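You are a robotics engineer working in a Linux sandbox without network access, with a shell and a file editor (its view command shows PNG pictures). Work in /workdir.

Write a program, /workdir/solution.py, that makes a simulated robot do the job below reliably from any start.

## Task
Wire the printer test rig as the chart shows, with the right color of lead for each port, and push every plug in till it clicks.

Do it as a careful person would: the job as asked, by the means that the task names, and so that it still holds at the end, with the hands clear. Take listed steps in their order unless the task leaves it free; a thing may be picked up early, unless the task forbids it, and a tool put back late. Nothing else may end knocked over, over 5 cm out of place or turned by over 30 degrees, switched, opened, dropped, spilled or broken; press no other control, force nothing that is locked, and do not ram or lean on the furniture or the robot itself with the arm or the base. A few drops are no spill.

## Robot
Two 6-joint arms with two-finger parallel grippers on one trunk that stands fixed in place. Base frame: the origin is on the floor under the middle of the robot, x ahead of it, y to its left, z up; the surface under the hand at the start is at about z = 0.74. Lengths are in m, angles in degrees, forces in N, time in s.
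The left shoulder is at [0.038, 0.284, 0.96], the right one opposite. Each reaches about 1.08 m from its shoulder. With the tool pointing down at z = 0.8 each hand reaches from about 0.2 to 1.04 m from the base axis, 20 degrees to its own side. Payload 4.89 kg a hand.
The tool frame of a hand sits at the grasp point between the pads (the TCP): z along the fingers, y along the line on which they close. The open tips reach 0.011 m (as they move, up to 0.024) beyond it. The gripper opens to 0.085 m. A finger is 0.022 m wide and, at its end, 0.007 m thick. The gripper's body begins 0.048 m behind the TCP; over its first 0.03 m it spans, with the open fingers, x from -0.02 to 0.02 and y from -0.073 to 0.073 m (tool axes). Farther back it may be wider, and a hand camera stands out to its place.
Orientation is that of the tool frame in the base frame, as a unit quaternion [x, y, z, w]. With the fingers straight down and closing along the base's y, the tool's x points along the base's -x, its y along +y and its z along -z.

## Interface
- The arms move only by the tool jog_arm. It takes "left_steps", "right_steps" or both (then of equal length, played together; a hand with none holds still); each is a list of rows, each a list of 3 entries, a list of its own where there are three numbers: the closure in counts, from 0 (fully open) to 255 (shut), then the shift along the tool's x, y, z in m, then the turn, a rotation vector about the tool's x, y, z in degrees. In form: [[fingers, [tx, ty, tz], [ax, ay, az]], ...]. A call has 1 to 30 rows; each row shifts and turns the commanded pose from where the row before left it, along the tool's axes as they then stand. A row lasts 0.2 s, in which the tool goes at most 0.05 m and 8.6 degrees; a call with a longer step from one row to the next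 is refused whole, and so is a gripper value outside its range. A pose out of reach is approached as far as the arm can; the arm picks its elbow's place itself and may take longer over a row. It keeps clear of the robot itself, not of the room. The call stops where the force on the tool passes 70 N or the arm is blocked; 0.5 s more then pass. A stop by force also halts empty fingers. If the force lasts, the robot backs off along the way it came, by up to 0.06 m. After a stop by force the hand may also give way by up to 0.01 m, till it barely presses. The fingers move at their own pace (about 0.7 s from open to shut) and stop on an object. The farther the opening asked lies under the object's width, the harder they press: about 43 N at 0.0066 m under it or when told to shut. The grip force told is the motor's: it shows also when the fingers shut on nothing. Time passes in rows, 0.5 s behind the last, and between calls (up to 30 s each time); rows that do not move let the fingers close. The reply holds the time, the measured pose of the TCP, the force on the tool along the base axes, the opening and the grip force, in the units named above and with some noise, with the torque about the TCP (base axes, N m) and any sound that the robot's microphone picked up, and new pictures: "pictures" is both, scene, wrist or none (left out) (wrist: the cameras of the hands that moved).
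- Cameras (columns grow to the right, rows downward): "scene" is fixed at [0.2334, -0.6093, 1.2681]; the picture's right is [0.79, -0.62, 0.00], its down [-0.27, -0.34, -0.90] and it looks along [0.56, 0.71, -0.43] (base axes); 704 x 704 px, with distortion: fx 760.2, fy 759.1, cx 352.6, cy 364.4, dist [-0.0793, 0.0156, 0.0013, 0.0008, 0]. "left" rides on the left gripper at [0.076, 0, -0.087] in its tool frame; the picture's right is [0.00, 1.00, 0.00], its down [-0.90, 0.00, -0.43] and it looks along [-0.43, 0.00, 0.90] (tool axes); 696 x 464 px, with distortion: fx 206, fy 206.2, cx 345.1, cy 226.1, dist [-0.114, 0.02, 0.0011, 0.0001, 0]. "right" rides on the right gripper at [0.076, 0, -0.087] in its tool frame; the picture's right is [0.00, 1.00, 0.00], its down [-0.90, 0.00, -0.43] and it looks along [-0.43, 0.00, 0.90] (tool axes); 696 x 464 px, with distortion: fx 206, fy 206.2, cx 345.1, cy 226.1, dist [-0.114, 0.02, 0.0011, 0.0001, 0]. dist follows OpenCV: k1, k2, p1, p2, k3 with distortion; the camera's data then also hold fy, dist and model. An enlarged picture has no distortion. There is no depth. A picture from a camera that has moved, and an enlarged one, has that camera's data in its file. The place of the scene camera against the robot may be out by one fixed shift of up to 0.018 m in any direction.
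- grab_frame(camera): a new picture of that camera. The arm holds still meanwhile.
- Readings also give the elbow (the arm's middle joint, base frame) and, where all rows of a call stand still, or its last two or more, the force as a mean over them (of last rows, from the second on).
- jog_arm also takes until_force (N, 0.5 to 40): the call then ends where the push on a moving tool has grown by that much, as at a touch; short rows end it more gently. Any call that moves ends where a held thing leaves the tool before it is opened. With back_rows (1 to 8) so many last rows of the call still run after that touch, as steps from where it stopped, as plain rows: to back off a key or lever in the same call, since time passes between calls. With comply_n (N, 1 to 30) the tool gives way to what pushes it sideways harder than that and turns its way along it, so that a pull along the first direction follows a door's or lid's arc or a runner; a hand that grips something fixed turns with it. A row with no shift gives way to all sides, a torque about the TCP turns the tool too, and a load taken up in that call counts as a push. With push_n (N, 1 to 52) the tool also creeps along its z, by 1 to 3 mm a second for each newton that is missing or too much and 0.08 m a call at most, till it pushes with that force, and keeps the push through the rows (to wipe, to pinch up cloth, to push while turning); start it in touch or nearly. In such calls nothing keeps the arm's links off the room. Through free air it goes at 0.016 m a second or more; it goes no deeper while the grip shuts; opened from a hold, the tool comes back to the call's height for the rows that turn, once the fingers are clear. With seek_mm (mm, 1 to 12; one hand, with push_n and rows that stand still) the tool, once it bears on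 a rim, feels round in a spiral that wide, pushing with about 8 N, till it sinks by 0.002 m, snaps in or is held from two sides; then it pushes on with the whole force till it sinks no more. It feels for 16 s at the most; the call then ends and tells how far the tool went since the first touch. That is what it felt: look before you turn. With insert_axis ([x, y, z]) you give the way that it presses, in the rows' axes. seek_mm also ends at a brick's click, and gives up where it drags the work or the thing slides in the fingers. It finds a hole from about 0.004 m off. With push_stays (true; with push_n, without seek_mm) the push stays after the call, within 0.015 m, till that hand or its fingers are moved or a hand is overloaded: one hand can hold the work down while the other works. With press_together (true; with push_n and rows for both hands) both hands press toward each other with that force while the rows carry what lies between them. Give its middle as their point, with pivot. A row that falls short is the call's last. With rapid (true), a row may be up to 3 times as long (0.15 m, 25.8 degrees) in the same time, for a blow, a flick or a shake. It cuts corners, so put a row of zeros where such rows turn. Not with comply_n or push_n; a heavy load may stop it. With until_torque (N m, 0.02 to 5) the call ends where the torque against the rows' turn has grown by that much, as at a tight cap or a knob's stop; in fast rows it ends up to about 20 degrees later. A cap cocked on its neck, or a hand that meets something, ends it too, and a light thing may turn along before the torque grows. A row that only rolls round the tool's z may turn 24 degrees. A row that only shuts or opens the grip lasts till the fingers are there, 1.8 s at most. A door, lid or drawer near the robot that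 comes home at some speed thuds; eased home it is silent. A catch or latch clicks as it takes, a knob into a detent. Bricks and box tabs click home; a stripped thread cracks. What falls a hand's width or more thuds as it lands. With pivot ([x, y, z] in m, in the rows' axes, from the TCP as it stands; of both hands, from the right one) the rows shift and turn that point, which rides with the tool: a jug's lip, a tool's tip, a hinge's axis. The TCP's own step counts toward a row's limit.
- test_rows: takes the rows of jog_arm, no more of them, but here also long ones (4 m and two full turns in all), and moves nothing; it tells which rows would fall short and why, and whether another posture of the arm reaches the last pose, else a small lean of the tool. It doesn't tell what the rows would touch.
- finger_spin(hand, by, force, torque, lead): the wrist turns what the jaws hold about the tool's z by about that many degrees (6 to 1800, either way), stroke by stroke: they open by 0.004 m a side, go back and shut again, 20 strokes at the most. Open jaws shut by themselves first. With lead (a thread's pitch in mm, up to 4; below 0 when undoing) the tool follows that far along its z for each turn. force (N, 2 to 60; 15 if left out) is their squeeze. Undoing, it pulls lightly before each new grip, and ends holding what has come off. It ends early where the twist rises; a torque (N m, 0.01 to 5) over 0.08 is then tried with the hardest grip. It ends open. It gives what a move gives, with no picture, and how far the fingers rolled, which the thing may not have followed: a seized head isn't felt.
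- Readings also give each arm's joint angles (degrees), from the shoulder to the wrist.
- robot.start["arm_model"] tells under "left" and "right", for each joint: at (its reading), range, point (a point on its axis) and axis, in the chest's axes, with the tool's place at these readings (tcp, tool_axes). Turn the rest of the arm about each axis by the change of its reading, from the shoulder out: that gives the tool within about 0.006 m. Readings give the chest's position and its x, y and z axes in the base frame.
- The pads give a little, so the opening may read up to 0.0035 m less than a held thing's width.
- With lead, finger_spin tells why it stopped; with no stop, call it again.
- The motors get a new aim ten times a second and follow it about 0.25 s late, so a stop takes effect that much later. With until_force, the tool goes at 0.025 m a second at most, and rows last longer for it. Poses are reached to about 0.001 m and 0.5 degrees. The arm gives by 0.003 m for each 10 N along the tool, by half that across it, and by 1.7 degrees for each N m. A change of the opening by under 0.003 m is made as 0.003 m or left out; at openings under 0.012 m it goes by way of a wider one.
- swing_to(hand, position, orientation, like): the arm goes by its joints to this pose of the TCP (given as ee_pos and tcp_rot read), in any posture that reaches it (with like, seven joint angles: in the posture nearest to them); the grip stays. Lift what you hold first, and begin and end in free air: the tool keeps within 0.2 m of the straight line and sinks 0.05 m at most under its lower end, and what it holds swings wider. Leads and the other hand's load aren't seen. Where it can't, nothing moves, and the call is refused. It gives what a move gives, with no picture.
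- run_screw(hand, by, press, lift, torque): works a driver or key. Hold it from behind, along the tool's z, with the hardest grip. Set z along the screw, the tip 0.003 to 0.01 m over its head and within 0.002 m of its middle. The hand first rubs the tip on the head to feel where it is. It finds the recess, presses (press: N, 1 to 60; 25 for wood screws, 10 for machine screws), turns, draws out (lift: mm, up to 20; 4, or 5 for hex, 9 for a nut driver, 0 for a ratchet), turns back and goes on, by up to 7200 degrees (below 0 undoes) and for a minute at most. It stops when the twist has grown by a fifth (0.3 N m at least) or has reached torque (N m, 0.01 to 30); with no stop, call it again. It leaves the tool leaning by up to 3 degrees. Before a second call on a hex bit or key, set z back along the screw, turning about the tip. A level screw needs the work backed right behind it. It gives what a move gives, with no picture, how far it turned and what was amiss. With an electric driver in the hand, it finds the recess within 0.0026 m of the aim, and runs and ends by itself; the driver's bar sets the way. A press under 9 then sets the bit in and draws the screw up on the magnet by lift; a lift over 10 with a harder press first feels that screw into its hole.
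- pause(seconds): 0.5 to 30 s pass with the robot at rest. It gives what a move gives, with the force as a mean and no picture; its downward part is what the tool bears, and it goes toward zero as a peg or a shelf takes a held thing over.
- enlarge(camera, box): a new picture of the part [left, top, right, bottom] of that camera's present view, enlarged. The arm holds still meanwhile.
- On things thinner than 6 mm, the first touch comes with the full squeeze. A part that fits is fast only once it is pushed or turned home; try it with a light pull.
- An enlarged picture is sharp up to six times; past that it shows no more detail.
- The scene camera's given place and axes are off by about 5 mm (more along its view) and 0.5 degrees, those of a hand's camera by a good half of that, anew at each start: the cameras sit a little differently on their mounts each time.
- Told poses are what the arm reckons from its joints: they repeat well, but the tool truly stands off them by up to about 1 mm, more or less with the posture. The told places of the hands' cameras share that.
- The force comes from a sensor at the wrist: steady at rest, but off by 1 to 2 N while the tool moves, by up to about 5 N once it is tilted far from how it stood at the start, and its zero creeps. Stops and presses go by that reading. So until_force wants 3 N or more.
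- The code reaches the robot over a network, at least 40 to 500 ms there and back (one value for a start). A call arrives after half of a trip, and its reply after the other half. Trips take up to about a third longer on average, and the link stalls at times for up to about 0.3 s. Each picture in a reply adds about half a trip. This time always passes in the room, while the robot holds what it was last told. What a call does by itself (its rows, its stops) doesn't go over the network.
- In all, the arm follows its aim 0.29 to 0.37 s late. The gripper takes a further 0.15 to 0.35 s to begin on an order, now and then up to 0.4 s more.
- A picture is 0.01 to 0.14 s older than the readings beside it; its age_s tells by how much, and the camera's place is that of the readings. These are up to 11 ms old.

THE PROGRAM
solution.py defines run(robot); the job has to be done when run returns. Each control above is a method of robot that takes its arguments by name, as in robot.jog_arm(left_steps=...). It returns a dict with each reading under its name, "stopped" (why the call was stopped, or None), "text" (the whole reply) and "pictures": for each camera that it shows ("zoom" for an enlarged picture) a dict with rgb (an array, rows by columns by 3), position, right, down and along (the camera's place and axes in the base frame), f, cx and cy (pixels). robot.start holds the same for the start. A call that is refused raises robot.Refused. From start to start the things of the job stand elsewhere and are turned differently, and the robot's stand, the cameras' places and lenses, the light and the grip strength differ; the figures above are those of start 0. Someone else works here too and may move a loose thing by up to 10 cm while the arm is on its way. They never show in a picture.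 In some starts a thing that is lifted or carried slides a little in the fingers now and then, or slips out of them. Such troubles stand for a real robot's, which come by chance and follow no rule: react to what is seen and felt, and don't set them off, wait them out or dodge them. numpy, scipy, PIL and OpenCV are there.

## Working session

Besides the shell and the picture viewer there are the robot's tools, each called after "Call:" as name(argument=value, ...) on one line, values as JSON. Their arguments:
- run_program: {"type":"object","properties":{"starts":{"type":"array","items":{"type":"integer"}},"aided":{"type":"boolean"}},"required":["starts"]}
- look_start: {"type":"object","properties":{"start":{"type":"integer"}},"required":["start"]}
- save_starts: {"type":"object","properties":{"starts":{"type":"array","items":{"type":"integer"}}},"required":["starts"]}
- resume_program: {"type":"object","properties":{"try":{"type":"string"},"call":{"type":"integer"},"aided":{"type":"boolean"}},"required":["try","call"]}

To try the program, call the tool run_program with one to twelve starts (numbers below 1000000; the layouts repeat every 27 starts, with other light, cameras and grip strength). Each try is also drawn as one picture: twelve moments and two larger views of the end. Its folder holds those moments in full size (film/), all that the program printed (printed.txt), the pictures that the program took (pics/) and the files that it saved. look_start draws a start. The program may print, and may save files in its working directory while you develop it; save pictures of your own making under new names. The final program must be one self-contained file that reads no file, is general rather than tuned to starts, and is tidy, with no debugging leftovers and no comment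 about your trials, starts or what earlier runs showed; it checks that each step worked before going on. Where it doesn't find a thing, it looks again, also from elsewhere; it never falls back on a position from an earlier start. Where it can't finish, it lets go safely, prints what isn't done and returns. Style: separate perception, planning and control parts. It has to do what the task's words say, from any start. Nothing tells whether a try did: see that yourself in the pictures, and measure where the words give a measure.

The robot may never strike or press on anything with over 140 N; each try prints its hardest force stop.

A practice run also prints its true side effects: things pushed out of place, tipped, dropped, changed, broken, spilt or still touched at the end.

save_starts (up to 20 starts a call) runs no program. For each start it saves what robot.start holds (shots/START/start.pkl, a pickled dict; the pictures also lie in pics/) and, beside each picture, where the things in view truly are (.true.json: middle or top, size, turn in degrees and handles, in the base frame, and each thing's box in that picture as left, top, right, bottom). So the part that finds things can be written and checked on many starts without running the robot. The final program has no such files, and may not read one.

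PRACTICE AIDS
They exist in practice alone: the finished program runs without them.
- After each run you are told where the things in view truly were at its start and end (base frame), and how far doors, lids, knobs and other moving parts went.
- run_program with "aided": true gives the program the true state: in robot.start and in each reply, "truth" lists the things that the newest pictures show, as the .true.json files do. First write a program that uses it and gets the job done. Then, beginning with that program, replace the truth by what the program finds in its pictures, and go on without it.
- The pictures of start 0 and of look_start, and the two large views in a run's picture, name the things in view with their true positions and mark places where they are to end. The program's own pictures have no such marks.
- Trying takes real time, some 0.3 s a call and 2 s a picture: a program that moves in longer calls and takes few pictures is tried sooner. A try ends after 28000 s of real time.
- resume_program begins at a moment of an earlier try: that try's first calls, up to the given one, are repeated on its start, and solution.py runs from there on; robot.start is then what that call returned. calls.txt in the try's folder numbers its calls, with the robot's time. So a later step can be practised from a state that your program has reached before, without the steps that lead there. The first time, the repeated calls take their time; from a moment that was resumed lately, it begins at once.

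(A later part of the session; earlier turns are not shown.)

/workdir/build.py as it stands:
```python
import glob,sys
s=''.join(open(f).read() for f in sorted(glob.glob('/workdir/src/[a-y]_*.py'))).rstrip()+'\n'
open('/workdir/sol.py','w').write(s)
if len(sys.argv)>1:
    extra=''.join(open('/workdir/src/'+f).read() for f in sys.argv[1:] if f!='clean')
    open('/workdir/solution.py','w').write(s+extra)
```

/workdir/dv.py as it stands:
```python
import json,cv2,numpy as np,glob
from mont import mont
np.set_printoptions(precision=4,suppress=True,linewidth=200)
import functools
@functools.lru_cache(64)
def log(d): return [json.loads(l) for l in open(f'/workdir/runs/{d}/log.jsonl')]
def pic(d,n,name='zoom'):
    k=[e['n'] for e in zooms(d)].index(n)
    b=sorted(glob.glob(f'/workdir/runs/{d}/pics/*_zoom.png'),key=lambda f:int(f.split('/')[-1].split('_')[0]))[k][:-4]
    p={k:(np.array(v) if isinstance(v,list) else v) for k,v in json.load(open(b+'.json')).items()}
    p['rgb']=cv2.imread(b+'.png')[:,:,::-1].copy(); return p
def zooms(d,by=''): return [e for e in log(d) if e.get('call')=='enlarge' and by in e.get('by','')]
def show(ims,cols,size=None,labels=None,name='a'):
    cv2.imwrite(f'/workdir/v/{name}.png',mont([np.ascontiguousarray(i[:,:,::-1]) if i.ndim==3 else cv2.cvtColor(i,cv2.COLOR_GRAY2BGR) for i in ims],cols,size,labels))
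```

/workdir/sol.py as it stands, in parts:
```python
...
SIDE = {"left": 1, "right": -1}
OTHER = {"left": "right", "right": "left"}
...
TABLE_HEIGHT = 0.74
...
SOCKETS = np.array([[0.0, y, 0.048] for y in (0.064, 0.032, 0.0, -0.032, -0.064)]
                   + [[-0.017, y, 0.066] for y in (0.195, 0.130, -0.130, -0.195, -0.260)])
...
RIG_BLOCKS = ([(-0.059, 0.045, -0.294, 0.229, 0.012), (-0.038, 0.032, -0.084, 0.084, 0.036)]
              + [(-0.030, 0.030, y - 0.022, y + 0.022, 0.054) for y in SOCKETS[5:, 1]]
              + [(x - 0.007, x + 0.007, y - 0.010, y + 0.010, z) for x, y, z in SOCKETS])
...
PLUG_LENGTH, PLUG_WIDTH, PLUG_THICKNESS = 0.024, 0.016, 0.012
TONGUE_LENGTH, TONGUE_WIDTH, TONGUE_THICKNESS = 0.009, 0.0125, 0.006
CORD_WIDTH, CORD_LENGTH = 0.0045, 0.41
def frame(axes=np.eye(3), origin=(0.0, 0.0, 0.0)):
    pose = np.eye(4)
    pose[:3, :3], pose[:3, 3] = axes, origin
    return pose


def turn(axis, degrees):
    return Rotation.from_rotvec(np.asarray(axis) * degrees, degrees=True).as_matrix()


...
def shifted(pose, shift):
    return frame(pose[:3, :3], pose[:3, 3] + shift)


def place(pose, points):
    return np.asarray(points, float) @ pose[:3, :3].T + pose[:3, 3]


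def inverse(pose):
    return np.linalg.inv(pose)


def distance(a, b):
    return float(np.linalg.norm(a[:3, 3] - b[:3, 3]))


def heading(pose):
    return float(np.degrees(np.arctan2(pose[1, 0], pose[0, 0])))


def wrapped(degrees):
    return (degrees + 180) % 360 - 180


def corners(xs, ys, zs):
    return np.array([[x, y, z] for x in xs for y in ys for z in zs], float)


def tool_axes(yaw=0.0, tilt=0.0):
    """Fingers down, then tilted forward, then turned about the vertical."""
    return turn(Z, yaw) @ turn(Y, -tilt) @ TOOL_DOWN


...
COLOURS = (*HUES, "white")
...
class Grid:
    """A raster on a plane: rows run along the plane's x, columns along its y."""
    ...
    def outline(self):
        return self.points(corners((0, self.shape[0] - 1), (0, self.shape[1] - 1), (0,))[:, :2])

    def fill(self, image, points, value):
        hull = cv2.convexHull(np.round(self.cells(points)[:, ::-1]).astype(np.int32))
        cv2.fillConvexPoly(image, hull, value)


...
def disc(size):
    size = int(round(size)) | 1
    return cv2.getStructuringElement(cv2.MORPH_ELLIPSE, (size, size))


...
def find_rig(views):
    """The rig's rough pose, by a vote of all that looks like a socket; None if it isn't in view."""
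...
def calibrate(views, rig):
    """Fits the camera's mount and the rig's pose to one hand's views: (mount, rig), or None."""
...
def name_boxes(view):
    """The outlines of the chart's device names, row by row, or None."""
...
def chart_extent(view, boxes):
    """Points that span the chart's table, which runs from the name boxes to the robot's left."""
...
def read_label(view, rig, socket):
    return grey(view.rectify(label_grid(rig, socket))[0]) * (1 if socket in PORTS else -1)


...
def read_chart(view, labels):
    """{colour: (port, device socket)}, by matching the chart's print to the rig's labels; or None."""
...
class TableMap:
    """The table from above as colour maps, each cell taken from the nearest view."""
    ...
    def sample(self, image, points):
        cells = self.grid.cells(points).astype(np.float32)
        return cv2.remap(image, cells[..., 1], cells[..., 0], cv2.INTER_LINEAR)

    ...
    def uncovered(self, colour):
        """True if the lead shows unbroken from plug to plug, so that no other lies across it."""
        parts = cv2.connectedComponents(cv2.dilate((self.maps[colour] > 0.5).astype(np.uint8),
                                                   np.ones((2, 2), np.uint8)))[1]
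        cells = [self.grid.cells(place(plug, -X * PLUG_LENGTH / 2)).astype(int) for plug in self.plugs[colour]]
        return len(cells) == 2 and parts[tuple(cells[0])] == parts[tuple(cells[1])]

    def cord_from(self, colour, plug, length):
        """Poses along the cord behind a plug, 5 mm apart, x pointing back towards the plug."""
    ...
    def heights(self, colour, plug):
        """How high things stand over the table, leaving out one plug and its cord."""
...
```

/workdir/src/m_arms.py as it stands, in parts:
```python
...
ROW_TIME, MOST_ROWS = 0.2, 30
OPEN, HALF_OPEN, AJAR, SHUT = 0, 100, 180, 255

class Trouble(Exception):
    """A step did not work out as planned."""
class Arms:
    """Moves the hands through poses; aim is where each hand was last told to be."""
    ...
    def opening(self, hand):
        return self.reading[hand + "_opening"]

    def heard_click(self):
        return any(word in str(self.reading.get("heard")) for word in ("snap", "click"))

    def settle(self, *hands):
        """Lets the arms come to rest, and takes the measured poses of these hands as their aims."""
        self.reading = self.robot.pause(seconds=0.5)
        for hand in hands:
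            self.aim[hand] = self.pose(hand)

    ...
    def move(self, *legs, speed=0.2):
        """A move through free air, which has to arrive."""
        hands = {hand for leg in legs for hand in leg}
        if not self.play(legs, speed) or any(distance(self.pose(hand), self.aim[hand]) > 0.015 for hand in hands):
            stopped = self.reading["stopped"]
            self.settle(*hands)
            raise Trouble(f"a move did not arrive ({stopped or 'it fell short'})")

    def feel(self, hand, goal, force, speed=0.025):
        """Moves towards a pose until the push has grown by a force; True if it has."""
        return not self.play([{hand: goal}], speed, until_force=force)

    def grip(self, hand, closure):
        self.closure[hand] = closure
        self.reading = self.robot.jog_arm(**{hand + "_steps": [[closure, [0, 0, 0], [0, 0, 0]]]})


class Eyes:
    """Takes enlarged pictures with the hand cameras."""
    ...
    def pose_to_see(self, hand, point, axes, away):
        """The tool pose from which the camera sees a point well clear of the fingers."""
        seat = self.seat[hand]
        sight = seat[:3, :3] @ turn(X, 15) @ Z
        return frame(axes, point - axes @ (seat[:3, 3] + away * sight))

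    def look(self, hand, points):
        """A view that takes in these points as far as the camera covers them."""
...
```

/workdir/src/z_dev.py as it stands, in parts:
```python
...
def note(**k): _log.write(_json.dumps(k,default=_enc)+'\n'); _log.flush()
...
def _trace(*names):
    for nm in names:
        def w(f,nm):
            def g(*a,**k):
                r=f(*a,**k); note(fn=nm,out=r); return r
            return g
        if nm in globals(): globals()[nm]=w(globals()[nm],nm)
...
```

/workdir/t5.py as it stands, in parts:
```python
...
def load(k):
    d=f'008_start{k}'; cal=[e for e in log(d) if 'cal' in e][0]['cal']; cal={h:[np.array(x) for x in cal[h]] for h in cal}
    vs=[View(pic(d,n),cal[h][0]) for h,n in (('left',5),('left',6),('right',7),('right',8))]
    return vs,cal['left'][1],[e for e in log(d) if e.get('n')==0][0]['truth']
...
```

```bash
cd /workdir; cat > src/h_plan.py <<'EOF'

# ----------------------------------------------------------------------------
# Planning
# ----------------------------------------------------------------------------

FINGER_REACH, PAD_WIDTH, PAD_THICKNESS = 0.024, 0.022, 0.0075
AJAR_OPENING = 0.023
LONGEST_SPAN = CORD_LENGTH - 0.03


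def slanted_grasp():
    """The tool in the plug's frame: leaning 45 degrees back over the cord, the tongue left free."""
    axes = turn(Z, 180) @ tool_axes(tilt=-45)
    lowest_corner = np.array([-PLUG_LENGTH / 2, 0, 0.001 - PLUG_THICKNESS / 2])
    return frame(axes, lowest_corner - axes @ [-PAD_WIDTH / 2, 0, FINGER_REACH])


GRASP = slanted_grasp()


def tail_of(plug):
    return place(plug, -X * (PLUG_LENGTH + 0.006))


def seat_of(rig, socket):
    """The pose of a plug that is home in a socket."""
    return rig @ frame(np.stack([-Z, -Y, -X], 1), SOCKETS[socket])


def tool_yaw(tool):
    return float(np.degrees(np.arctan2(-tool[0, 1], tool[1, 1])))


def gripper_points(inner, opening):
    """Points on the gripper as its fingers close from an opening to an inner width."""
    pad = opening / 2 + PAD_THICKNESS
    half = [corners(np.linspace(-1, 1, 9) * PAD_WIDTH / 2, np.linspace(inner / 2, pad, 5), FINGER_REACH - np.arange(4) * 0.004),
            corners(np.linspace(-0.009, 0.009, 4), (pad, pad + 0.0045, pad + 0.009), (0.012, 0.004, -0.013)),
            corners((-0.04, 0.04, 0.095), (0.0, 0.04), (-0.08, -0.12))]
    half += [corners((-0.016, 0, 0.016), [y], [z])
             for y, z in ((0.045, -0.027), (0.052, -0.035), (0.06, -0.046), (0.07, -0.058), (0.07, -0.08))]
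    half = np.concatenate(half)
    return np.concatenate([half, half * [1, -1, 1]])


class Reach:
    """Tells from the arm's model whether a pose leaves the elbow well bent."""

    def __init__(self, start, hand):
        model = start["arm_model"][hand]
        points, axes = np.array(model["point"]), np.array(model["axis"])
        across = axes[1] * np.sign(axes[1, 1])
        self.shoulder = np.array(start["chest position"]) + points[0]
        self.offset = (points[6] - points[0]) @ across
        self.upper, self.fore = (np.linalg.norm(np.cross(points[a] - points[b], across)) for a, b in ((3, 1), (4, 3)))
        self.knuckle = np.linalg.norm(points[6] - points[5])
        self.hand = np.linalg.norm(model["tcp"] - points[6])

    def allows(self, tool):
        wrist = tool[:3, 3] - self.hand * tool[:3, 2] - self.shoulder
        out = np.hypot(*wrist[:2])
        if out < 0.3 or abs(tool_yaw(tool)) > 135:
            return False
        across = turn(Z, np.degrees(np.arctan2(wrist[1], wrist[0]) - np.arcsin(self.offset / out))) @ Y
        forward = np.cross(tool[:3, 2], across)
        span = np.linalg.norm(wrist - self.offset * across - self.knuckle * forward / np.linalg.norm(forward))
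        return span ** 2 < self.upper ** 2 + self.fore ** 2 + 2 * self.upper * self.fore * np.cos(np.radians(28))


class PickPlanner:
    """Decides whether a plug can be grasped where it lies, and else how to shift it to where it can."""

    def __init__(self, table, colour, plug, reach):
        self.table, self.colour, self.plug, self.reach = table, colour, plug, reach
        self.level = table.rig[2, 3]
        self.heights = table.heights(colour, plug)

    def clear(self, points, heights, margin=0.003):
        under = self.table.sample(heights, points[None])[0]
        if np.any((under > 0) & (points[:, 2] - self.level < under + 0.0005)):
            return False
        x, y, z = place(inverse(self.table.rig), points).T
        plugged = [(sx - 0.006, sx + 0.006, sy - 0.008, sy + 0.008, sz + 0.04) for sx, sy, sz in SOCKETS]
        return not any(np.any((x > x0 - margin) & (x < x1 + margin) & (y > y0 - margin) & (y < y1 + margin)
                              & (z < top + 0.001)) for x0, x1, y0, y1, top in RIG_BLOCKS + plugged)

    def can_grasp(self, plug=None, heights=None, margin=0.003):
        tool = (self.plug if plug is None else plug) @ GRASP
        return (self.reach.allows(tool) and self.reach.allows(shifted(tool, 0.04 * Z))
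                and self.clear(place(tool, gripper_points(PLUG_WIDTH + 0.004, AJAR_OPENING)),
                               self.heights if heights is None else heights, margin))

    def upright_tool(self, spot, tip_height):
        yaw = wrapped(heading(spot) - 180)
        yaw = yaw if abs(yaw) < 125 else wrapped(yaw - 180)
        return frame(tool_axes(yaw), [*spot[:2, 3], self.level + tip_height + FINGER_REACH])

    def pinch(self):
        """A free upright grip on the plug or else on its cord: (tool pose, width held), or None."""
        options = [(self.plug @ frame(origin=X * (slide - PLUG_LENGTH / 2)), tip_height, PLUG_WIDTH)
                   for slide in (0, -0.006, 0.006, -0.012, 0.012) for tip_height in (0.002, 0.0058)]
        options += [(spot, 0.0008, CORD_WIDTH) for spot in self.table.cord_from(self.colour, self.plug, 0.07)[3:]]
        for spot, tip_height, width in options:
            tool = self.upright_tool(spot, tip_height)
            points = place(tool, gripper_points(width + 0.004, width + AJAR_OPENING - PLUG_WIDTH))
            if self.reach.allows(tool) and self.clear(points, self.heights, 0.001):
                return tool, width
        return None

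    def free_place(self, pinch, anchor, nearest_x, least_shift):
        """Where to take the pinch so that the plug can be grasped: a tool pose, or None."""
        roomy = cv2.dilate(self.heights, disc(0.012 / self.table.grid.step))
        roomy[~self.table.seen] = 0.003
        footprint = corners(np.linspace(-PLUG_LENGTH - 0.02, TONGUE_LENGTH, 12), (-0.007, 0, 0.007), [0])
        longest = max(np.linalg.norm(tail_of(self.plug) - anchor), LONGEST_SPAN)
        options = []
        for shift in corners(np.arange(-0.09, 0.091, 0.01), np.arange(-0.07, 0.071, 0.01), [0]):
            origin = self.plug[:3, 3] + shift
            outward = np.degrees(np.arctan2(*(origin - anchor)[1::-1]))
            for yaw in (outward, heading(self.plug), 90, -90, 135, -135, 180):
                cost = (np.linalg.norm(shift) + 0.0006 * abs(wrapped(yaw - outward))
                        + 0.0002 * abs(wrapped(yaw - heading(self.plug))))
                if np.linalg.norm(shift) >= least_shift and origin[0] > nearest_x:
                    options.append((cost, frame(turn(Z, yaw), origin)))
        for _, plug in sorted(options, key=lambda option: option[0]):
            tool = plug @ inverse(self.plug) @ pinch
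            if (np.linalg.norm(tail_of(plug) - anchor) <= longest
                    and self.table.sample(roomy, place(plug, footprint)[None]).max() == 0
                    and abs(tool_yaw(pinch) + wrapped(heading(plug) - heading(self.plug))) < 135
                    and self.reach.allows(tool) and self.can_grasp(plug, roomy, 0.01)):
                return tool
        return None


def by_hand(plugs):
    """The left plug of a lead for the left hand, the right one for the right."""
    return dict(zip(HANDS, sorted(plugs, key=lambda plug: -plug[1, 3])))


def next_lead(table, colours, reach, setbacks):
    """The lead that is easiest to take now: on top, with free plugs, and near the robot."""
    def effort(colour):
        plugs = by_hand(table.plugs[colour])
        blocked = sum(not PickPlanner(table, colour, plug, reach[hand]).can_grasp() for hand, plug in plugs.items())
        return (3 * (not table.uncovered(colour)) + blocked + 2 * setbacks[colour]
                + np.mean([plug[0, 3] for plug in plugs.values()]))

    return min(colours, key=effort)


def search_offsets():
    """Where to try round a socket's expected place, the likeliest first."""
    offsets = corners(np.arange(-3, 4) * 0.0016, np.arange(-1, 2) * 0.0016, [0])
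    return sorted(offsets, key=lambda offset: np.hypot(offset[0], 2.2 * offset[1]))[:13]

EOF
sed -i 's/^OPEN, HALF_OPEN, AJAR, SHUT = 0, 100, 180, 255/OPEN, AJAR, NARROW, SHUT = 0, 185, 219, 255/' src/m_arms.py
cat > src/p_job.py <<'EOF'

# ----------------------------------------------------------------------------
# Control: the job
# ----------------------------------------------------------------------------

class Job:
    """Surveys the bench and wires the leads one after another."""

    def __init__(self, robot):
        self.arms = Arms(robot)
        self.eyes = Eyes(self.arms)
        self.reach = {hand: Reach(robot.start, hand) for hand in HANDS}
        self.rig, self.rig_by_hand, self.chart = None, {}, None
        self.plugged = set()
        self.held, self.taken_at = {}, {}
        self.bias = {hand: np.zeros(3) for hand in HANDS}
        self.setbacks = dict.fromkeys(COLOURS, 0)
        self.nearest_x = np.inf

    # Getting to know the bench

    def go_and_rest(self, goals):
        self.arms.move(goals)
        self.arms.settle()

    def locate_rig(self):
        for x, y in ((0.76, 0.2), (0.66, 0.3), (0.84, 0.15)):
            self.go_and_rest({hand: frame(tool_axes(), (x, y * SIDE[hand], 1.02)) for hand in HANDS})
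            views = {hand: self.eyes.look(hand, corners((x - 0.14, x + 0.22), y * SIDE[hand] + np.array([-0.25, 0.25]),
                                                        [TABLE_HEIGHT])) for hand in HANDS}
            rig = find_rig(views.values())
            if rig is not None:
                return rig, views
        raise Trouble("the rig was not found")

    def measure_rig(self):
        """Measures rig and camera mounts from several sides, and returns the rig's printed labels."""
        rig, first = self.locate_rig()
        views = {hand: [first[hand]] for hand in HANDS}
        middle = {"left": 0.115, "right": -0.165}
        for stances in (((35, 15), (0, 35), (-35, 15), (0, 10)), ((20, 25), (-20, 25), (0, 15))):
            for yaw, tilt in stances:
                self.go_and_rest({hand: self.eyes.pose_to_see(hand, place(rig, (-0.01, y, 0.055)),
                                                              rig[:3, :3] @ tool_axes(yaw, tilt), 0.21)
                                  for hand, y in middle.items()})
                for hand, y in middle.items():
                    extent = corners((-0.06, 0.015), (y - 0.135, y + 0.135), (0.012, 0.066))
                    views[hand].append(self.eyes.look(hand, place(rig, extent)))
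            fits = {hand: calibrate(views[hand], rig) for hand in HANDS}
            if all(fits.values()):
                break
        else:
            raise Trouble("the sockets could not be measured")
        for hand, (mount, pose) in fits.items():
            self.eyes.mount[hand], self.rig_by_hand[hand] = mount, pose
        self.rig = frame(fits["left"][1][:3, :3], np.mean([pose[:3, 3] for _, pose in fits.values()], 0))
        hands = ["left" if y >= 0 else "right" for y in SOCKETS[:, 1]]
        return [read_label(views[hand][-1], self.rig_by_hand[hand], socket) for socket, hand in enumerate(hands)]

    def look_up_chart(self, labels):
        for back, aside in ((0.1, 0.0), (0.1, 0.12), (0.1, -0.12), (0.2, 0.0)):
            self.go_and_rest({hand: self.rig @ frame(tool_axes(0, 60), (-back, aside + 0.14 * SIDE[hand], 0.30))
                              for hand in HANDS})
            span = [[x, aside + y, z] for x, z in ((0.05, 0.0), (0.2, 0.27)) for y in (-0.3, 0.3)]
            for hand in HANDS:
                wide = self.eyes.look(hand, place(self.rig, span))
                boxes = name_boxes(wide)
                chart = boxes and (read_chart(self.eyes.look(hand, chart_extent(wide, boxes)), labels)
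                                   or read_chart(wide, labels))
                if chart:
                    return chart
        raise Trouble("the chart could not be read")

    def lookout(self, hand, back=0.11):
        return self.rig @ frame(tool_axes(), (-back, 0.2 * SIDE[hand] - 0.02, 0.28))

    def survey(self, back=0.11):
        """A map of the table in front of the rig."""
        self.go_and_rest({hand: self.lookout(hand, back) for hand in HANDS})
        xs = (-back - 0.2, -back + 0.08)
        views = [self.eyes.look(hand, place(self.rig, corners(xs, SIDE[hand] * np.array(ys) - 0.02, [0])))
                 for hand in HANDS for ys in ((-0.03, 0.27), (0.24, 0.52))]
        table = TableMap(views, Grid(shifted(self.rig, 0.006 * Z), xs, (-0.54, 0.5), 0.001), self.rig)
        self.nearest_x = min([self.nearest_x] + [plug[0, 3] for plugs in table.plugs.values() for plug in plugs])
        return table

    # Taking plugs from the table

    def travel(self, hand, goal):
        """Moves a hand to a pose without winding its wrist the wrong way round."""
        start = self.arms.aim[hand]
        legs = [{hand: goal}]
        if abs(tool_yaw(goal) - tool_yaw(start)) > 150:
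            legs.insert(0, {hand: frame(tool_axes(), (start[:3, 3] + goal[:3, 3]) / 2)})
        self.arms.move(*legs)

    def look_closely(self, hand, colour, expected):
        """Looks at a plug from straight above, and returns a planner for it."""
        yaw = wrapped(heading(expected) - 180)
        axes = tool_axes(yaw if abs(yaw) < 125 else wrapped(yaw - 180))
        below = frame(turn(Z, tool_yaw(frame(axes))), [*place(expected, -X * 0.015)[:2], self.rig[2, 3] + 0.008])
        camera = below[:3, 3] + 0.22 * Z
        camera[0] = min(camera[0], self.rig[0, 3] - 0.12)
        self.arms.closure[hand] = AJAR
        self.travel(hand, frame(axes, camera - axes @ self.eyes.seat[hand][:3, 3]))
        self.arms.settle()
        grid = Grid(frame(below[:3, :3], [*camera[:2], below[2, 3]]), (-0.1, 0.11), (-0.13, 0.13), 0.0006)
        table = TableMap([self.eyes.look(hand, grid.outline())], grid, self.rig)
        plugs = sorted(table.plugs[colour], key=lambda plug: distance(plug, expected))
        if not plugs:
            raise Trouble(f"the {colour} plug is not where it was")
        return PickPlanner(table, colour, plugs[0], self.reach[hand])

    def close_on(self, hand, tool, width):
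        """Lowers the hand and shuts it; True if it then holds something this wide."""
        arms = self.arms
        arms.closure[hand] = AJAR if width > 0.01 else NARROW
        self.travel(hand, shifted(tool, 0.022 * Z))
        if arms.feel(hand, tool, 5):
            arms.settle(hand)
        if arms.pose(hand)[2, 3] < tool[2, 3] + 0.0015:
            arms.grip(hand, SHUT)
            if -0.003 < arms.opening(hand) - width < 0.0015:
                return True
            arms.grip(hand, AJAR)
        arms.move({hand: shifted(tool, 0.05 * Z)})
        return False

    def set_down(self, hand, tool):
        """Lowers what a hand holds to a pose or until it rests, and lets go."""
        arms = self.arms
        if arms.feel(hand, tool, 5, speed=0.025):
            arms.settle(hand)
        arms.grip(hand, AJAR)
        arms.move({hand: shifted(arms.aim[hand], 0.05 * Z)})

    def shift_plug(self, hand, planner, anchor, least_shift):
        """Moves a plug to a free place, and returns where it should now lie."""
        pinch = planner.pinch()
        target = pinch and planner.free_place(pinch[0], anchor, self.nearest_x, least_shift)
        if target is None:
            raise Trouble(f"there is no room to take the {planner.colour} plug")
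        if not self.close_on(hand, *pinch):
            return planner.plug
        halfway = frame(tool_axes(tool_yaw(pinch[0]) + wrapped(tool_yaw(target) - tool_yaw(pinch[0])) / 2),
                        (pinch[0][:3, 3] + target[:3, 3]) / 2)
        self.arms.move(*({hand: shifted(pose, 0.018 * Z)} for pose in (pinch[0], halfway, target)), speed=0.1)
        self.set_down(hand, shifted(target, 0.001 * Z))
        return target @ inverse(pinch[0]) @ planner.plug

    def take(self, hand, colour, expected, anchor):
        """Grasps a plug and lifts it; anchor is where the cord's other end is."""
        arms, missed = self.arms, 0
        for _ in range(6):
            planner = self.look_closely(hand, colour, expected)
            expected = planner.plug
            if missed >= 2 or not planner.can_grasp():
                expected, missed = self.shift_plug(hand, planner, anchor, 0.015 if missed else 0.0), 0
            elif self.close_on(hand, planner.plug @ GRASP, PLUG_WIDTH):
                break
            else:
                missed += 1
        else:
            raise Trouble(f"the {colour} plug could not be grasped")
        tool, inward = planner.plug @ GRASP, -planner.plug[:3, 0]
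        self.held[hand] = inverse(GRASP) @ frame(origin=Z * (tool[2, 3] - arms.pose(hand)[2, 3]))
        self.taken_at[hand] = tool
        arms.move({hand: shifted(tool, 0.04 * Z + 0.01 * inward)},
                  {hand: frame(tool_axes(tool_yaw(tool)), tool[:3, 3] + 0.08 * Z + 0.04 * inward)}, speed=0.12)
        self.check_grips()

    def check_grips(self):
        lost = [hand for hand in self.held if self.arms.opening(hand) < PLUG_WIDTH - 0.0035]
        for hand in lost:
            del self.held[hand]
        if lost:
            raise Trouble(f"a plug slipped from the {lost[0]} hand")

    def carry(self, *legs, speed=0.12):
        self.arms.move(*legs, speed=speed)
        self.check_grips()

    # Plugging in

    def tool_at(self, hand, socket):
        """The tool pose that has the held plug home in a socket."""
        return shifted(seat_of(self.rig_by_hand[hand], socket), self.bias[hand]) @ inverse(self.held[hand])

    def waiting_pose(self, y, back, height):
        return self.rig @ frame(tool_axes(0, 45), (-back, y, height))

    def push_home(self, hand, home):
        """Pushes the plug down from just over a socket: None if it only meets the rim, else whether it clicked."""
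        arms = self.arms
        arms.feel(hand, shifted(home, -0.012 * Z), 10, speed=0.015)
        clicked = arms.heard_click()
        if not clicked and arms.pose(hand)[2, 3] - home[2, 3] > TONGUE_LENGTH - 0.002:
            return None
        for force in (24, 34):
            if clicked:
                break
            arms.settle(hand)
            arms.feel(hand, shifted(arms.aim[hand], -force / 1000 * Z), force, speed=0.015)
            clicked = arms.heard_click()
        return clicked

    def insert(self, hand, socket):
        arms = self.arms
        home, front = self.tool_at(hand, socket), -self.rig[:3, 0]
        over = (TONGUE_LENGTH + 0.004) * Z
        self.carry({hand: shifted(home, 0.06 * front + 0.04 * Z)}, {hand: shifted(home, 0.025 * Z)})
        for offset in search_offsets():
            arms.settle(hand)
            self.carry({hand: shifted(home, offset + over)}, speed=0.05)
            self.eyes.look(hand, place(seat_of(self.rig, socket), corners((-0.04, 0.012), (-0.02, 0.02), [0])))
            clicked = self.push_home(hand, shifted(home, offset))
            arms.settle(hand)
            if clicked:
                self.bias[hand] += 0.4 * offset
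                return
            self.carry({hand: shifted(home, offset + over)}, speed=0.05)
        raise Trouble("a plug did not go into its socket")

    def withdraw(self, hand):
        """Lets go of a plug that is home, and draws back from the rig."""
        arms = self.arms
        arms.grip(hand, AJAR)
        del self.held[hand]
        tool = arms.aim[hand]
        arms.move({hand: shifted(tool, -0.04 * tool[:3, 2])}, speed=0.08)
        return shifted(tool, 0.1 * Z - 0.13 * self.rig[:3, 0])

    def wire(self, colour, plugs):
        """Takes a loose lead by both plugs and puts them in, the left one first."""
        arms, plugs = self.arms, by_hand(plugs)
        sockets = dict(zip(HANDS, sorted(self.chart[colour], key=lambda socket: -SOCKETS[socket, 1])))
        self.take("left", colour, plugs["left"], tail_of(plugs["right"]))
        self.take("right", colour, plugs["right"], tail_of(arms.aim["left"] @ self.held["left"]))
        left_y, right_y = (SOCKETS[sockets[hand], 1] for hand in HANDS)
        middle = (left_y + right_y) / 2
        self.carry({hand: self.rig @ frame(tool_axes(-45 * SIDE[hand]), (-0.175, middle + 0.15 * SIDE[hand], 0.22))
                    for hand in HANDS},
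                   {"left": self.waiting_pose(left_y, 0.12, 0.18), "right": self.waiting_pose(left_y - 0.25, 0.12, 0.18)})
        self.insert("left", sockets["left"])
        self.plugged.add(sockets["left"])
        self.carry({"left": self.withdraw("left")}, {"left": self.waiting_pose(max(left_y, right_y + 0.3), 0.2, 0.26)},
                   speed=0.2)
        self.insert("right", sockets["right"])
        self.plugged.add(sockets["right"])
        arms.move({"right": self.withdraw("right")})

    def let_go(self):
        """Lays down whatever the hands hold."""
        for hand in list(self.held):
            self.arms.move({hand: shifted(self.arms.aim[hand], 0.05 * Z)})
            self.arms.grip(hand, AJAR)
            del self.held[hand]

    def open_sockets(self, colour):
        return [socket for socket in self.chart[colour] if socket not in self.plugged]

    def work(self):
        self.chart = self.look_up_chart(self.measure_rig())
        for _ in range(8):
            table = self.survey()
            ready = [colour for colour in self.chart if len(self.open_sockets(colour)) == len(table.plugs[colour]) == 2]
            if not ready:
                break
            colour = next_lead(table, ready, self.reach, self.setbacks)
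            try:
                self.wire(colour, table.plugs[colour])
            except Trouble as trouble:
                print(f"The {colour} lead: {trouble}.")
                self.setbacks[colour] += 1
                self.let_go()


def run(robot):
    job = Job(robot)
    job.work()
    print(sorted(job.plugged))
EOF
cat >> src/z_dev.py <<'EOF'
_trace('next_lead','read_chart','calibrate')
def _tm(cls,*names):
    for nm in names:
        def w(f,nm):
            def g(s,*a,**k):
                note(enter=nm,a=[x for x in a if isinstance(x,(str,int,float,np.ndarray))])
                try: r=f(s,*a,**k)
                except Trouble as e:
                    note(leave=nm,trouble=str(e)); raise
                note(leave=nm,out=getattr(r,'plug',r if not isinstance(r,TableMap) else r.plugs)); return r
            g.__name__=nm
            return g
        if hasattr(cls,nm): setattr(cls,nm,w(getattr(cls,nm),nm))
_tm(Job,'survey','look_closely','close_on','shift_plug','take','push_home','insert','wire','let_go')
EOF
python build.py z_dev.py; cat > t7.py <<'EOF'
from t5 import *
import pickle
print(GRASP)
st=pickle.load(open('shots/0/start.pkl','rb')); R={h:Reach(st,h) for h in HANDS}; print(vars(R['left']),vars(R['right']))
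for k in range(12):
    vs,rig,T=load(k)
    m=TableMap(vs,Grid(shifted(rig,0.006*Z),(-0.31,-0.03),(-0.54,0.5),0.001),rig); o=[]; t=time.time()
    for c in COLOURS:
        P=by_hand(m.plugs[c])
        for h in HANDS:
            pl=PickPlanner(m,c,P[h],R[h])
            if not pl.can_grasp():
                pi=pl.pinch(); tg=pi and pl.free_place(pi[0],tail_of(P[OTHER[h]]),0.62,0)
                o.append(f"{c[0]}{h[0]}:"+('nopinch' if not pi else f"{pi[1]*1e3:.0f}/{(pi[0][2,3]-rig[2,3]-.024)*1e3:.0f} "+('none' if tg is None else str(((tg-pi[0])[:2,3]*1e3).round().astype(int)))))
    t=time.time()-t
    print(k,round(t,1),next_lead(m,COLOURS,R,dict.fromkeys(COLOURS,0)),*o)
print(all(R['right'].allows(seat_of(frame(origin=(x,y,.74)),0)@GRASP) for x,y in ((.844,.14),(.894,.09))))
EOF
python t7.py
```

```text
[[ 0.7071 -0.      0.7071 -0.0212]
 [-0.     -1.     -0.      0.    ]
 [ 0.7071  0.     -0.7071  0.0197]
 [ 0.      0.      0.      1.    ]]
{'shoulder': array([0.0603, 0.42  , 0.9601]), 'offset': np.float64(-0.13405830999999999), 'upper': np.float64(0.4250054515236439), 'fore': np.float64(0.391968682480605), 'knuckle': np.float64(0.1413652715485667), 'hand': np.float64(0.14210003518648404)} {'shoulder': array([ 0.0603, -0.42  ,  0.9601]), 'offset': np.float64(0.13402839999999996), 'upper': np.float64(0.4249694264235055), 'fore': np.float64(0.3919701508703947), 'knuckle': np.float64(0.14143213920463762), 'hand': np.float64(0.14200003521126323)}
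0 0.6 yellow rl:16/6 [ 11 -20] rr:16/2 none gl:16/2 none bl:16/6 [-19 -10] wr:16/6 [20 10]
1 0.4 red yr:16/6 [-11  10] gl:16/2 none bl:16/6 none
2 0.5 red gl:16/2 none gr:16/2 none bl:16/6 none br:16/2 [ 0 10]
3 0.5 red yr:16/6 [-17   1] gl:16/2 [-90 -10] gr:16/2 none bl:16/6 [ 20 -10] wr:16/6 [-9 30]
4 0.6 yellow rl:16/6 [ -8 -20] rr:16/2 [-7 10] gl:4/1 none gr:16/6 none bl:16/6 [-45 -20] br:16/6 [-32  70] wr:nopinch
5 0.6 yellow rl:16/6 none gl:4/1 none gr:16/6 none bl:16/6 [12  0] wr:16/2 [-1 46]
6 0.4 yellow gr:4/1 none bl:16/6 [-19 -10] wr:16/6 none
7 0.5 yellow rl:16/6 none gr:4/1 none bl:16/6 none wl:16/2 [  0 -30] wr:16/6 [-10  50]
8 0.5 yellow gl:16/2 none gr:16/2 none wr:16/6 [10  0]
9 0.5 yellow rr:16/2 [-50   0] gl:16/2 none gr:16/6 none bl:16/6 [-87 -10]
10 0.5 yellow gl:16/2 none gr:16/2 none bl:16/6 [-48 -10]
11 0.4 yellow yl:16/6 [-19   0] gr:16/2 [-10  30] br:16/6 [-49  10] wr:16/2 none
False
```

```bash
cd /workdir; python - <<'EOF'
s=open('src/h_plan.py').read()
s=s.replace('''        self.knuckle = np.linalg.norm(points[6] - points[5])
        self.hand = np.linalg.norm(model["tcp"] - points[6])
''','''        self.knuckle = abs((points[6] - points[5]) @ axes[5])
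        self.hand = abs((model["tcp"] - points[5]) @ axes[6])
''')
a=s.index("    def free_place"); b=s.index("def by_hand")
s=s[:a]+'''    def free_place(self, pinch, anchor, nearest_x, least_shift):
        """Where to take the pinch so that the plug can be grasped: a tool pose, or None."""
        longest = max(np.linalg.norm(tail_of(self.plug) - anchor), LONGEST_SPAN)
        options = []
        for shift in corners(np.arange(-0.09, 0.091, 0.006), np.arange(-0.06, 0.061, 0.015), [0]):
            origin = self.plug[:3, 3] + shift
            outward = np.degrees(np.arctan2(*(origin - anchor)[1::-1]))
            if np.linalg.norm(shift) >= least_shift and origin[0] > nearest_x:
                options += [(np.linalg.norm(shift) + 0.001 * abs(wrapped(yaw - outward)), yaw, origin)
                            for yaw in (outward, 90, -90, 135, -135, 180)
                            if abs(tool_yaw(pinch) + wrapped(yaw - heading(self.plug))) < 135]
        plugs = [frame(turn(Z, yaw), origin) for _, yaw, origin in sorted(options, key=lambda option: option[0])[:600]]
        footprint = corners(np.linspace(-PLUG_LENGTH - 0.01, TONGUE_LENGTH, 12), (-0.007, 0, 0.007), [0])
        for spare in (0.006, 0.002):
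            roomy = cv2.dilate(self.heights, disc(2 * spare / self.table.grid.step))
            roomy[~self.table.seen] = 0.003
            for plug in plugs:
                tool = plug @ inverse(self.plug) @ pinch
                if (np.linalg.norm(tail_of(plug) - anchor) <= longest
                        and self.table.sample(roomy, place(plug, footprint)[None]).max() == 0
                        and self.can_grasp(plug, roomy, 0.003 + spare) and self.reach.allows(tool)):
                    return tool
        return None


'''+s[b:]
open('src/h_plan.py','w').write(s)
EOF
python build.py z_dev.py; cat > t7.py <<'EOF'
from t5 import *
import pickle
st=pickle.load(open('shots/0/start.pkl','rb')); R={h:Reach(st,h) for h in HANDS}
for k in range(12):
    vs,rig,T=load(k)
    m=TableMap(vs,Grid(shifted(rig,0.006*Z),(-0.31,-0.03),(-0.54,0.5),0.001),rig); o=[]; t=time.time()
    nx=min(p[0,3] for c in COLOURS for p in m.plugs[c]); todo=list(COLOURS); U={c:m.uncovered(c) for c in COLOURS}
    while todo:
        c=next_lead(m,todo,R,dict.fromkeys(COLOURS,0)); todo.remove(c); o.append(c[0].upper())
        P=by_hand(m.plugs[c])
        for h in HANDS:
            pl=PickPlanner(m,c,P[h],R[h])
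            if not pl.can_grasp():
                pi=pl.pinch(); tg=pi and pl.free_place(pi[0],tail_of(P[OTHER[h]]),nx,0)
                o.append(f"{h[0]}:"+('nopinch' if not pi else f"{pi[1]*1e3:.0f}/{(pi[0][2,3]-rig[2,3]-.024)*1e3:.0f} "+('none' if tg is None else str(((tg-pi[0])[:2,3]*1e3).round().astype(int)))))
        old=cv2.dilate((m.maps[c]>0.5).astype(np.uint8),disc(3)); m.maps[c][:]=0
        for p in m.plugs[c]:
            e=np.zeros(m.grid.shape,np.uint8); m.grid.fill(e,place(p,corners((-.003,.013),(-.009,.009),[0])),1); m.maps['white'][e>0]=0
        m.plugs[c]=[]
        for c2 in todo:
            cl=cv2.morphologyEx(m.maps[c2],cv2.MORPH_CLOSE,np.ones((3,41),np.uint8)); m.maps[c2]=np.where(old>0,cl,m.maps[c2])
    print(k,round(time.time()-t,1),*o)
print([R['right'].allows(seat_of(frame(origin=(x,y,.74)),0)@GRASP) for x,y in ((.844,.14),(.894,.09),(.894,.14))])
EOF
python t7.py
```

```text
0 0.7 Y B l:16/6 [-17 -15] W G l:16/2 [-65 -15] R r:16/2 [-23   0]
1 0.6 R Y r:16/6 [-13   0] B l:16/6 [-18   0] G l:16/2 [-17   0] W
2 0.6 R B l:16/6 [15  0] r:16/2 [8 0] G l:16/2 [-24 -15] r:16/2 [-24  15] Y W
3 0.6 R Y W G l:16/2 [-46   0] r:16/2 [-16  15] B
4 0.6 Y R l:16/6 [ -6 -30] r:16/2 [-3 15] G l:4/1 [-23 -15] r:16/6 [-45  15] B r:16/6 [-2 30] W r:nopinch
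5 0.6 Y W G l:4/1 [-53 -15] r:16/6 [-80  15] B R
6 0.6 Y R B l:16/6 [-17 -15] W G r:4/1 [-17   0]
7 0.6 Y B R l:16/6 [-52 -15] W l:16/2 [-11 -15] G r:4/1 [-17   0]
8 0.6 Y B W R G l:16/2 [-24 -15] r:16/2 [-24  15]
9 0.6 Y W B R r:16/2 [-18   0] G l:16/2 [-24 -15] r:16/2 [-24  15]
10 0.6 Y B W R G l:16/2 [-24 -15] r:16/2 [-24  15]
11 0.6 Y l:16/6 [-11   0] B W r:16/2 [-57  15] G r:16/2 [-12   0] R
[np.True_, np.True_, np.False_]
```

Call:
run_program(starts=[0,2,4,9], aided=true)

```text
start 0: the program ran to its end; ended at 627 s after 524 calls; force stops 0; side effects: none; picture: runs/009_start0/film.png
truly, at the start (base frame, m): motor lead middle [0.734, -0.03, 0.743]; motor plug middle [0.733, 0.193, 0.746], turned 1.0 degrees; motor plug middle [0.738, -0.254, 0.746], turned -177.0 degrees; motor lead middle [0.785, -0.058, 0.743]; motor plug middle [0.772, 0.164, 0.746], turned 3.0 degrees; motor plug middle [0.814, -0.279, 0.746], turned -174.0 degrees; motor lead middle [0.672, 0.035, 0.743]; motor plug middle [0.67, 0.258, 0.746], turned 0.0 degrees; motor plug middle [0.673, -0.189, 0.746], turned -180.0 degrees; motor lead middle [0.817, -0.008, 0.743]; motor plug middle [0.806, 0.214, 0.746], turned 5.0 degrees; motor plug middle [0.779, -0.224, 0.746], turned 156.0 degrees; motor lead middle [0.747, 0.041, 0.743]; motor plug middle [0.747, 0.264, 0.746], turned 0.0 degrees; motor plug middle [0.747, -0.183, 0.746], turned -179.0 degrees; servo middle [0.762, -0.36, 0.749], turned -84.0 degrees
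truly, at the end (base frame, m): motor lead middle [0.937, 0.139, 0.906]; motor plug middle [0.877, 0.171, 0.819], turned 90.0 degrees; motor plug middle [0.894, 0.104, 0.8], turned 90.0 degrees; motor lead middle [0.84, 0.106, 0.809]; motor plug middle [0.877, 0.235, 0.818], turned 89.0 degrees; motor plug middle [0.781, 0.062, 0.746], turned 86.0 degrees; motor lead middle [0.91, -0.089, 0.903]; motor plug middle [0.894, 0.04, 0.799], turned 90.0 degrees; motor plug middle [0.877, -0.221, 0.818], turned 90.0 degrees; motor lead middle [0.836, -0.101, 0.752]; motor plug middle [1.0, -0.163, 0.748], turned -69.0 degrees; motor plug middle [0.812, 0.077, 0.751], turned -31.0 degrees; motor lead middle [0.835, 0.005, 0.773]; motor plug middle [1.019, 0.022, 0.756], turned -91.0 degrees; motor plug middle [0.688, -0.117, 0.748], turned 156.0 degrees; knurled nut middle [0.79, 0.38, 0.747], turned -90.0 degrees
The white lead: a plug did not go into its socket.
The green lead: a plug did not go into its socket.
The red lead: a plug did not go into its socket.
The white lead: a move did not arrive (it fell short).
[0, 2, 5, 6, 9]

start 2: the program ran to its end; ended at 1083 s after 710 calls; force stops 2, the hardest at 70 N; side effects: rig red lead a is still touched; rig red lead is still touched; picture: runs/009_start2/film.png
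truly, at the start (base frame, m): motor lead middle [0.652, -0.073, 0.744]; motor plug middle [0.686, 0.143, 0.746], turned -17.0 degrees; motor plug middle [0.677, -0.292, 0.746], turned -167.0 degrees; motor lead middle [0.731, -0.046, 0.743]; motor plug middle [0.731, 0.177, 0.746], turned 0.0 degrees; motor plug middle [0.731, -0.27, 0.746], turned 180.0 degrees; motor lead middle [0.634, -0.078, 0.743]; motor plug middle [0.629, 0.145, 0.746], turned 1.0 degrees; motor plug middle [0.64, -0.301, 0.746], turned -179.0 degrees; motor lead middle [0.762, -0.01, 0.743]; motor plug middle [0.762, 0.213, 0.746], turned 0.0 degrees; motor plug middle [0.762, -0.234, 0.746], turned 180.0 degrees; motor lead middle [0.685, -0.012, 0.743]; motor plug middle [0.669, 0.21, 0.746], turned 1.0 degrees; motor plug middle [0.694, -0.235, 0.746], turned 180.0 degrees; servo middle [0.712, -0.41, 0.749], turned -84.0 degrees
truly, at the end (base frame, m): motor lead middle [0.863, 0.032, 0.877]; motor plug middle [0.827, 0.119, 0.818], turned 90.0 degrees; motor plug middle [0.843, 0.079, 0.784], turned 106.0 degrees; motor lead middle [0.802, -0.075, 0.801]; motor plug middle [0.701, -0.006, 0.865], turned 39.0 degrees; motor plug middle [0.71, -0.153, 0.751], turned 126.0 degrees; motor lead middle [0.858, -0.234, 0.751]; motor plug middle [0.912, -0.053, 0.748], turned 92.0 degrees; motor plug middle [0.708, -0.255, 0.748], turned -66.0 degrees; motor lead middle [0.779, -0.159, 0.771]; motor plug middle [0.801, -0.035, 0.788], turned 112.0 degrees; motor plug middle [0.67, -0.311, 0.749], turned 76.0 degrees; motor lead middle [0.882, -0.107, 0.909]; motor plug middle [0.844, -0.073, 0.8], turned 90.0 degrees; motor plug middle [0.827, -0.141, 0.818], turned 90.0 degrees;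 wiring chart middle [1.014, 0.059, 0.873], turned -89.0 degrees
The red lead: a plug did not go into its socket.
The blue lead: a plug did not go into its socket.
The yellow lead: a plug did not go into its socket.
The green lead: a plug did not go into its socket.
The red lead: a move did not arrive (stopped in row 2 (right hand): the held thing left the tool; the commanded pose is now the measured one).
The red lead: the red plug is not where it was.
The red lead: the red plug is not where it was.
[4, 6, 7]

start 4: the program crashed; ended at 321 s after 224 calls; force stops 0; side effects: rig red lead b is still touched; picture: runs/009_start4/film.png
truly, at the start (base frame, m): motor lead middle [0.707, 0.047, 0.743]; motor plug middle [0.676, 0.262, 0.746], turned -8.0 degrees; motor plug middle [0.751, -0.168, 0.746], turned 179.0 degrees; motor lead middle [0.709, 0.054, 0.744]; motor plug middle [0.741, 0.274, 0.746], turned -7.0 degrees; motor plug middle [0.689, -0.168, 0.746], turned 179.0 degrees; motor lead middle [0.657, 0.132, 0.743]; motor plug middle [0.662, 0.355, 0.746], turned -2.0 degrees; motor plug middle [0.651, -0.092, 0.746], turned 179.0 degrees; motor lead middle [0.762, 0.121, 0.743]; motor plug middle [0.762, 0.344, 0.746], turned 0.0 degrees; motor plug middle [0.761, -0.103, 0.746], turned -180.0 degrees; motor lead middle [0.7, 0.211, 0.743]; motor plug middle [0.697, 0.434, 0.746], turned 2.0 degrees; motor plug middle [0.689, -0.011, 0.746], turned -178.0 degrees; servo middle [0.712, -0.26, 0.749], turned -84.0 degrees
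truly, at the end (base frame, m): motor lead middle [0.706, 0.046, 0.744]; motor plug middle [0.676, 0.263, 0.746], turned -7.0 degrees; motor plug middle [0.752, -0.17, 0.746], turned -179.0 degrees; motor lead middle [0.844, 0.162, 0.874]; motor plug middle [0.849, 0.331, 0.804], turned 25.0 degrees; motor plug middle [0.745, 0.086, 0.909], turned 90.0 degrees; motor lead middle [0.867, 0.011, 0.899]; motor plug middle [0.844, 0.14, 0.8], turned 90.0 degrees; motor plug middle [0.827, -0.12, 0.817], turned 90.0 degrees; motor lead middle [0.762, 0.121, 0.743]; motor plug middle [0.762, 0.344, 0.746], turned 0.0 degrees; motor plug middle [0.761, -0.103, 0.746], turned -180.0 degrees; motor lead middle [0.7, 0.211, 0.743]; motor plug middle [0.697, 0.434, 0.746], turned 2.0 degrees; motor plug middle [0.689, -0.011, 0.746], turned -178.0 degrees; knurled nut middle [0.8, 0.48, 0.747], turned -90.0 degrees
The red lead: a move did not arrive (it fell short).
Traceback (most recent call last):
  File "solution.py", line 1119, in work
    self.wire(colour, table.plugs[colour])
    ~~~~~~~~~^^^^^^^^^^^^^^^^^^^^^^^^^^^^^
  File "solution.py", line 1172, in g
    try: r=f(s,*a,**k)
           ~^^^^^^^^^^
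  File "solution.py", line 1092, in wire
    self.insert("left", sockets["left"])
    ~~~~~~~~~~~^^^^^^^^^^^^^^^^^^^^^^^^^
  File "solution.py", line 1172, in g
    try: r=f(s,*a,**k)
           ~^^^^^^^^^^
  File "solution.py", line 1069, in insert
    self.carry({hand: shifted(home, offset + over)}, speed=0.05)
    ~~~~~~~~~~^^^^^^^^^^^^^^^^^^^^^^^^^^^^^^^^^^^^^^^^^^^^^^^^^^
  File "solution.py", line 1028, in carry
    self.arms.move(*legs, speed=speed)
    ~~~~~~~~~~~~~~^^^^^^^^^^^^^^^^^^^^
  File "solution.py", line 810, in move
    raise Trouble(f"a move did not arrive ({stopped or 'it fell short'})")
<run_path>.Trouble: a move did not arrive (it fell short)

During handling of the above exception, another exception occurred:

Traceback (most recent call last):
  File "solution.py", line 1165, in run
    def run(robot): _run(_Rec(robot))
                    ~~~~^^^^^^^^^^^^^
  File "solution.py", line 1128, in run
    job.work()
    ~~~~~~~~^^
  File "solution.py", line 1123, in work
    self.let_go()
    ~~~~~~~~~~~^^
  File "solution.py", line 1172, in g
    try: r=f(s,*a,**k)
           ~^^^^^^^^^^
  File "solution.py", line 1103, in let_go
    self.arms.move({hand: shifted(self.arms.aim[hand], 0.05 * Z)})
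    ~~~~~~~~~~~~~~^^^^^^^^^^^^^^^^^^^^^^^^^^^^^^^^^^^^^^^^^^^^^^^^
  File "solution.py", line 810, in move
    raise Trouble(f"a move did not arrive ({stopped or 'it fell short'})")
<run_path>.Trouble: a move did not arrive (stopped in row 2 (left hand): the held thing left the tool; the commanded pose is now the measured one)

start 9: the program ran to its end; ended at 634 s after 536 calls; force stops 0; side effects: none; picture: runs/009_start9/film.png
truly, at the start (base frame, m): motor lead middle [0.719, 0.033, 0.743]; motor plug middle [0.727, 0.256, 0.746], turned -2.0 degrees; motor plug middle [0.71, -0.191, 0.746], turned 178.0 degrees; motor lead middle [0.793, 0.028, 0.743]; motor plug middle [0.782, 0.251, 0.746], turned 3.0 degrees; motor plug middle [0.806, -0.195, 0.746], turned -174.0 degrees; motor lead middle [0.682, 0.004, 0.743]; motor plug middle [0.686, 0.228, 0.746], turned -1.0 degrees; motor plug middle [0.677, -0.219, 0.746], turned 179.0 degrees; motor lead middle [0.812, 0.09, 0.743]; motor plug middle [0.812, 0.313, 0.746], turned 0.0 degrees; motor plug middle [0.812, -0.134, 0.746], turned -180.0 degrees; motor lead middle [0.743, 0.118, 0.743]; motor plug middle [0.738, 0.341, 0.746], turned 1.0 degrees; motor plug middle [0.748, -0.106, 0.746], turned -179.0 degrees; knurled nut middle [0.79, 0.43, 0.747], turned -90.0 degrees
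truly, at the end (base frame, m): motor lead middle [0.904, 0.078, 0.814]; motor plug middle [0.897, 0.254, 0.772], turned 0.0 degrees; motor plug middle [0.789, -0.053, 0.753], turned 170.0 degrees; motor lead middle [0.796, 0.027, 0.743]; motor plug middle [0.785, 0.25, 0.746], turned 3.0 degrees; motor plug middle [0.804, -0.197, 0.746], turned -177.0 degrees; motor lead middle [0.905, -0.122, 0.752]; motor plug middle [0.956, 0.068, 0.748], turned 78.0 degrees; motor plug middle [0.764, -0.158, 0.748], turned 172.0 degrees; motor lead middle [0.798, 0.061, 0.744]; motor plug middle [0.768, 0.282, 0.746], turned 8.0 degrees; motor plug middle [0.816, -0.162, 0.746], turned -177.0 degrees; motor lead middle [0.929, -0.151, 0.746]; motor plug middle [0.971, 0.049, 0.748], turned 29.0 degrees; motor plug middle [0.776, -0.233, 0.748], turned 25.0 degrees; knurled nut middle [0.79, 0.43, 0.747], turned -90.0 degrees
The white lead: a plug did not go into its socket.
The yellow lead: a plug did not go into its socket.
The blue lead: a plug did not go into its socket.
The red lead: the red plug could not be grasped.
The green lead: there is no room to take the green plug.
The green lead: the green plug could not be grasped.
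The white lead: the white plug is not where it was.
The red lead: the red plug could not be grasped.
[]
```

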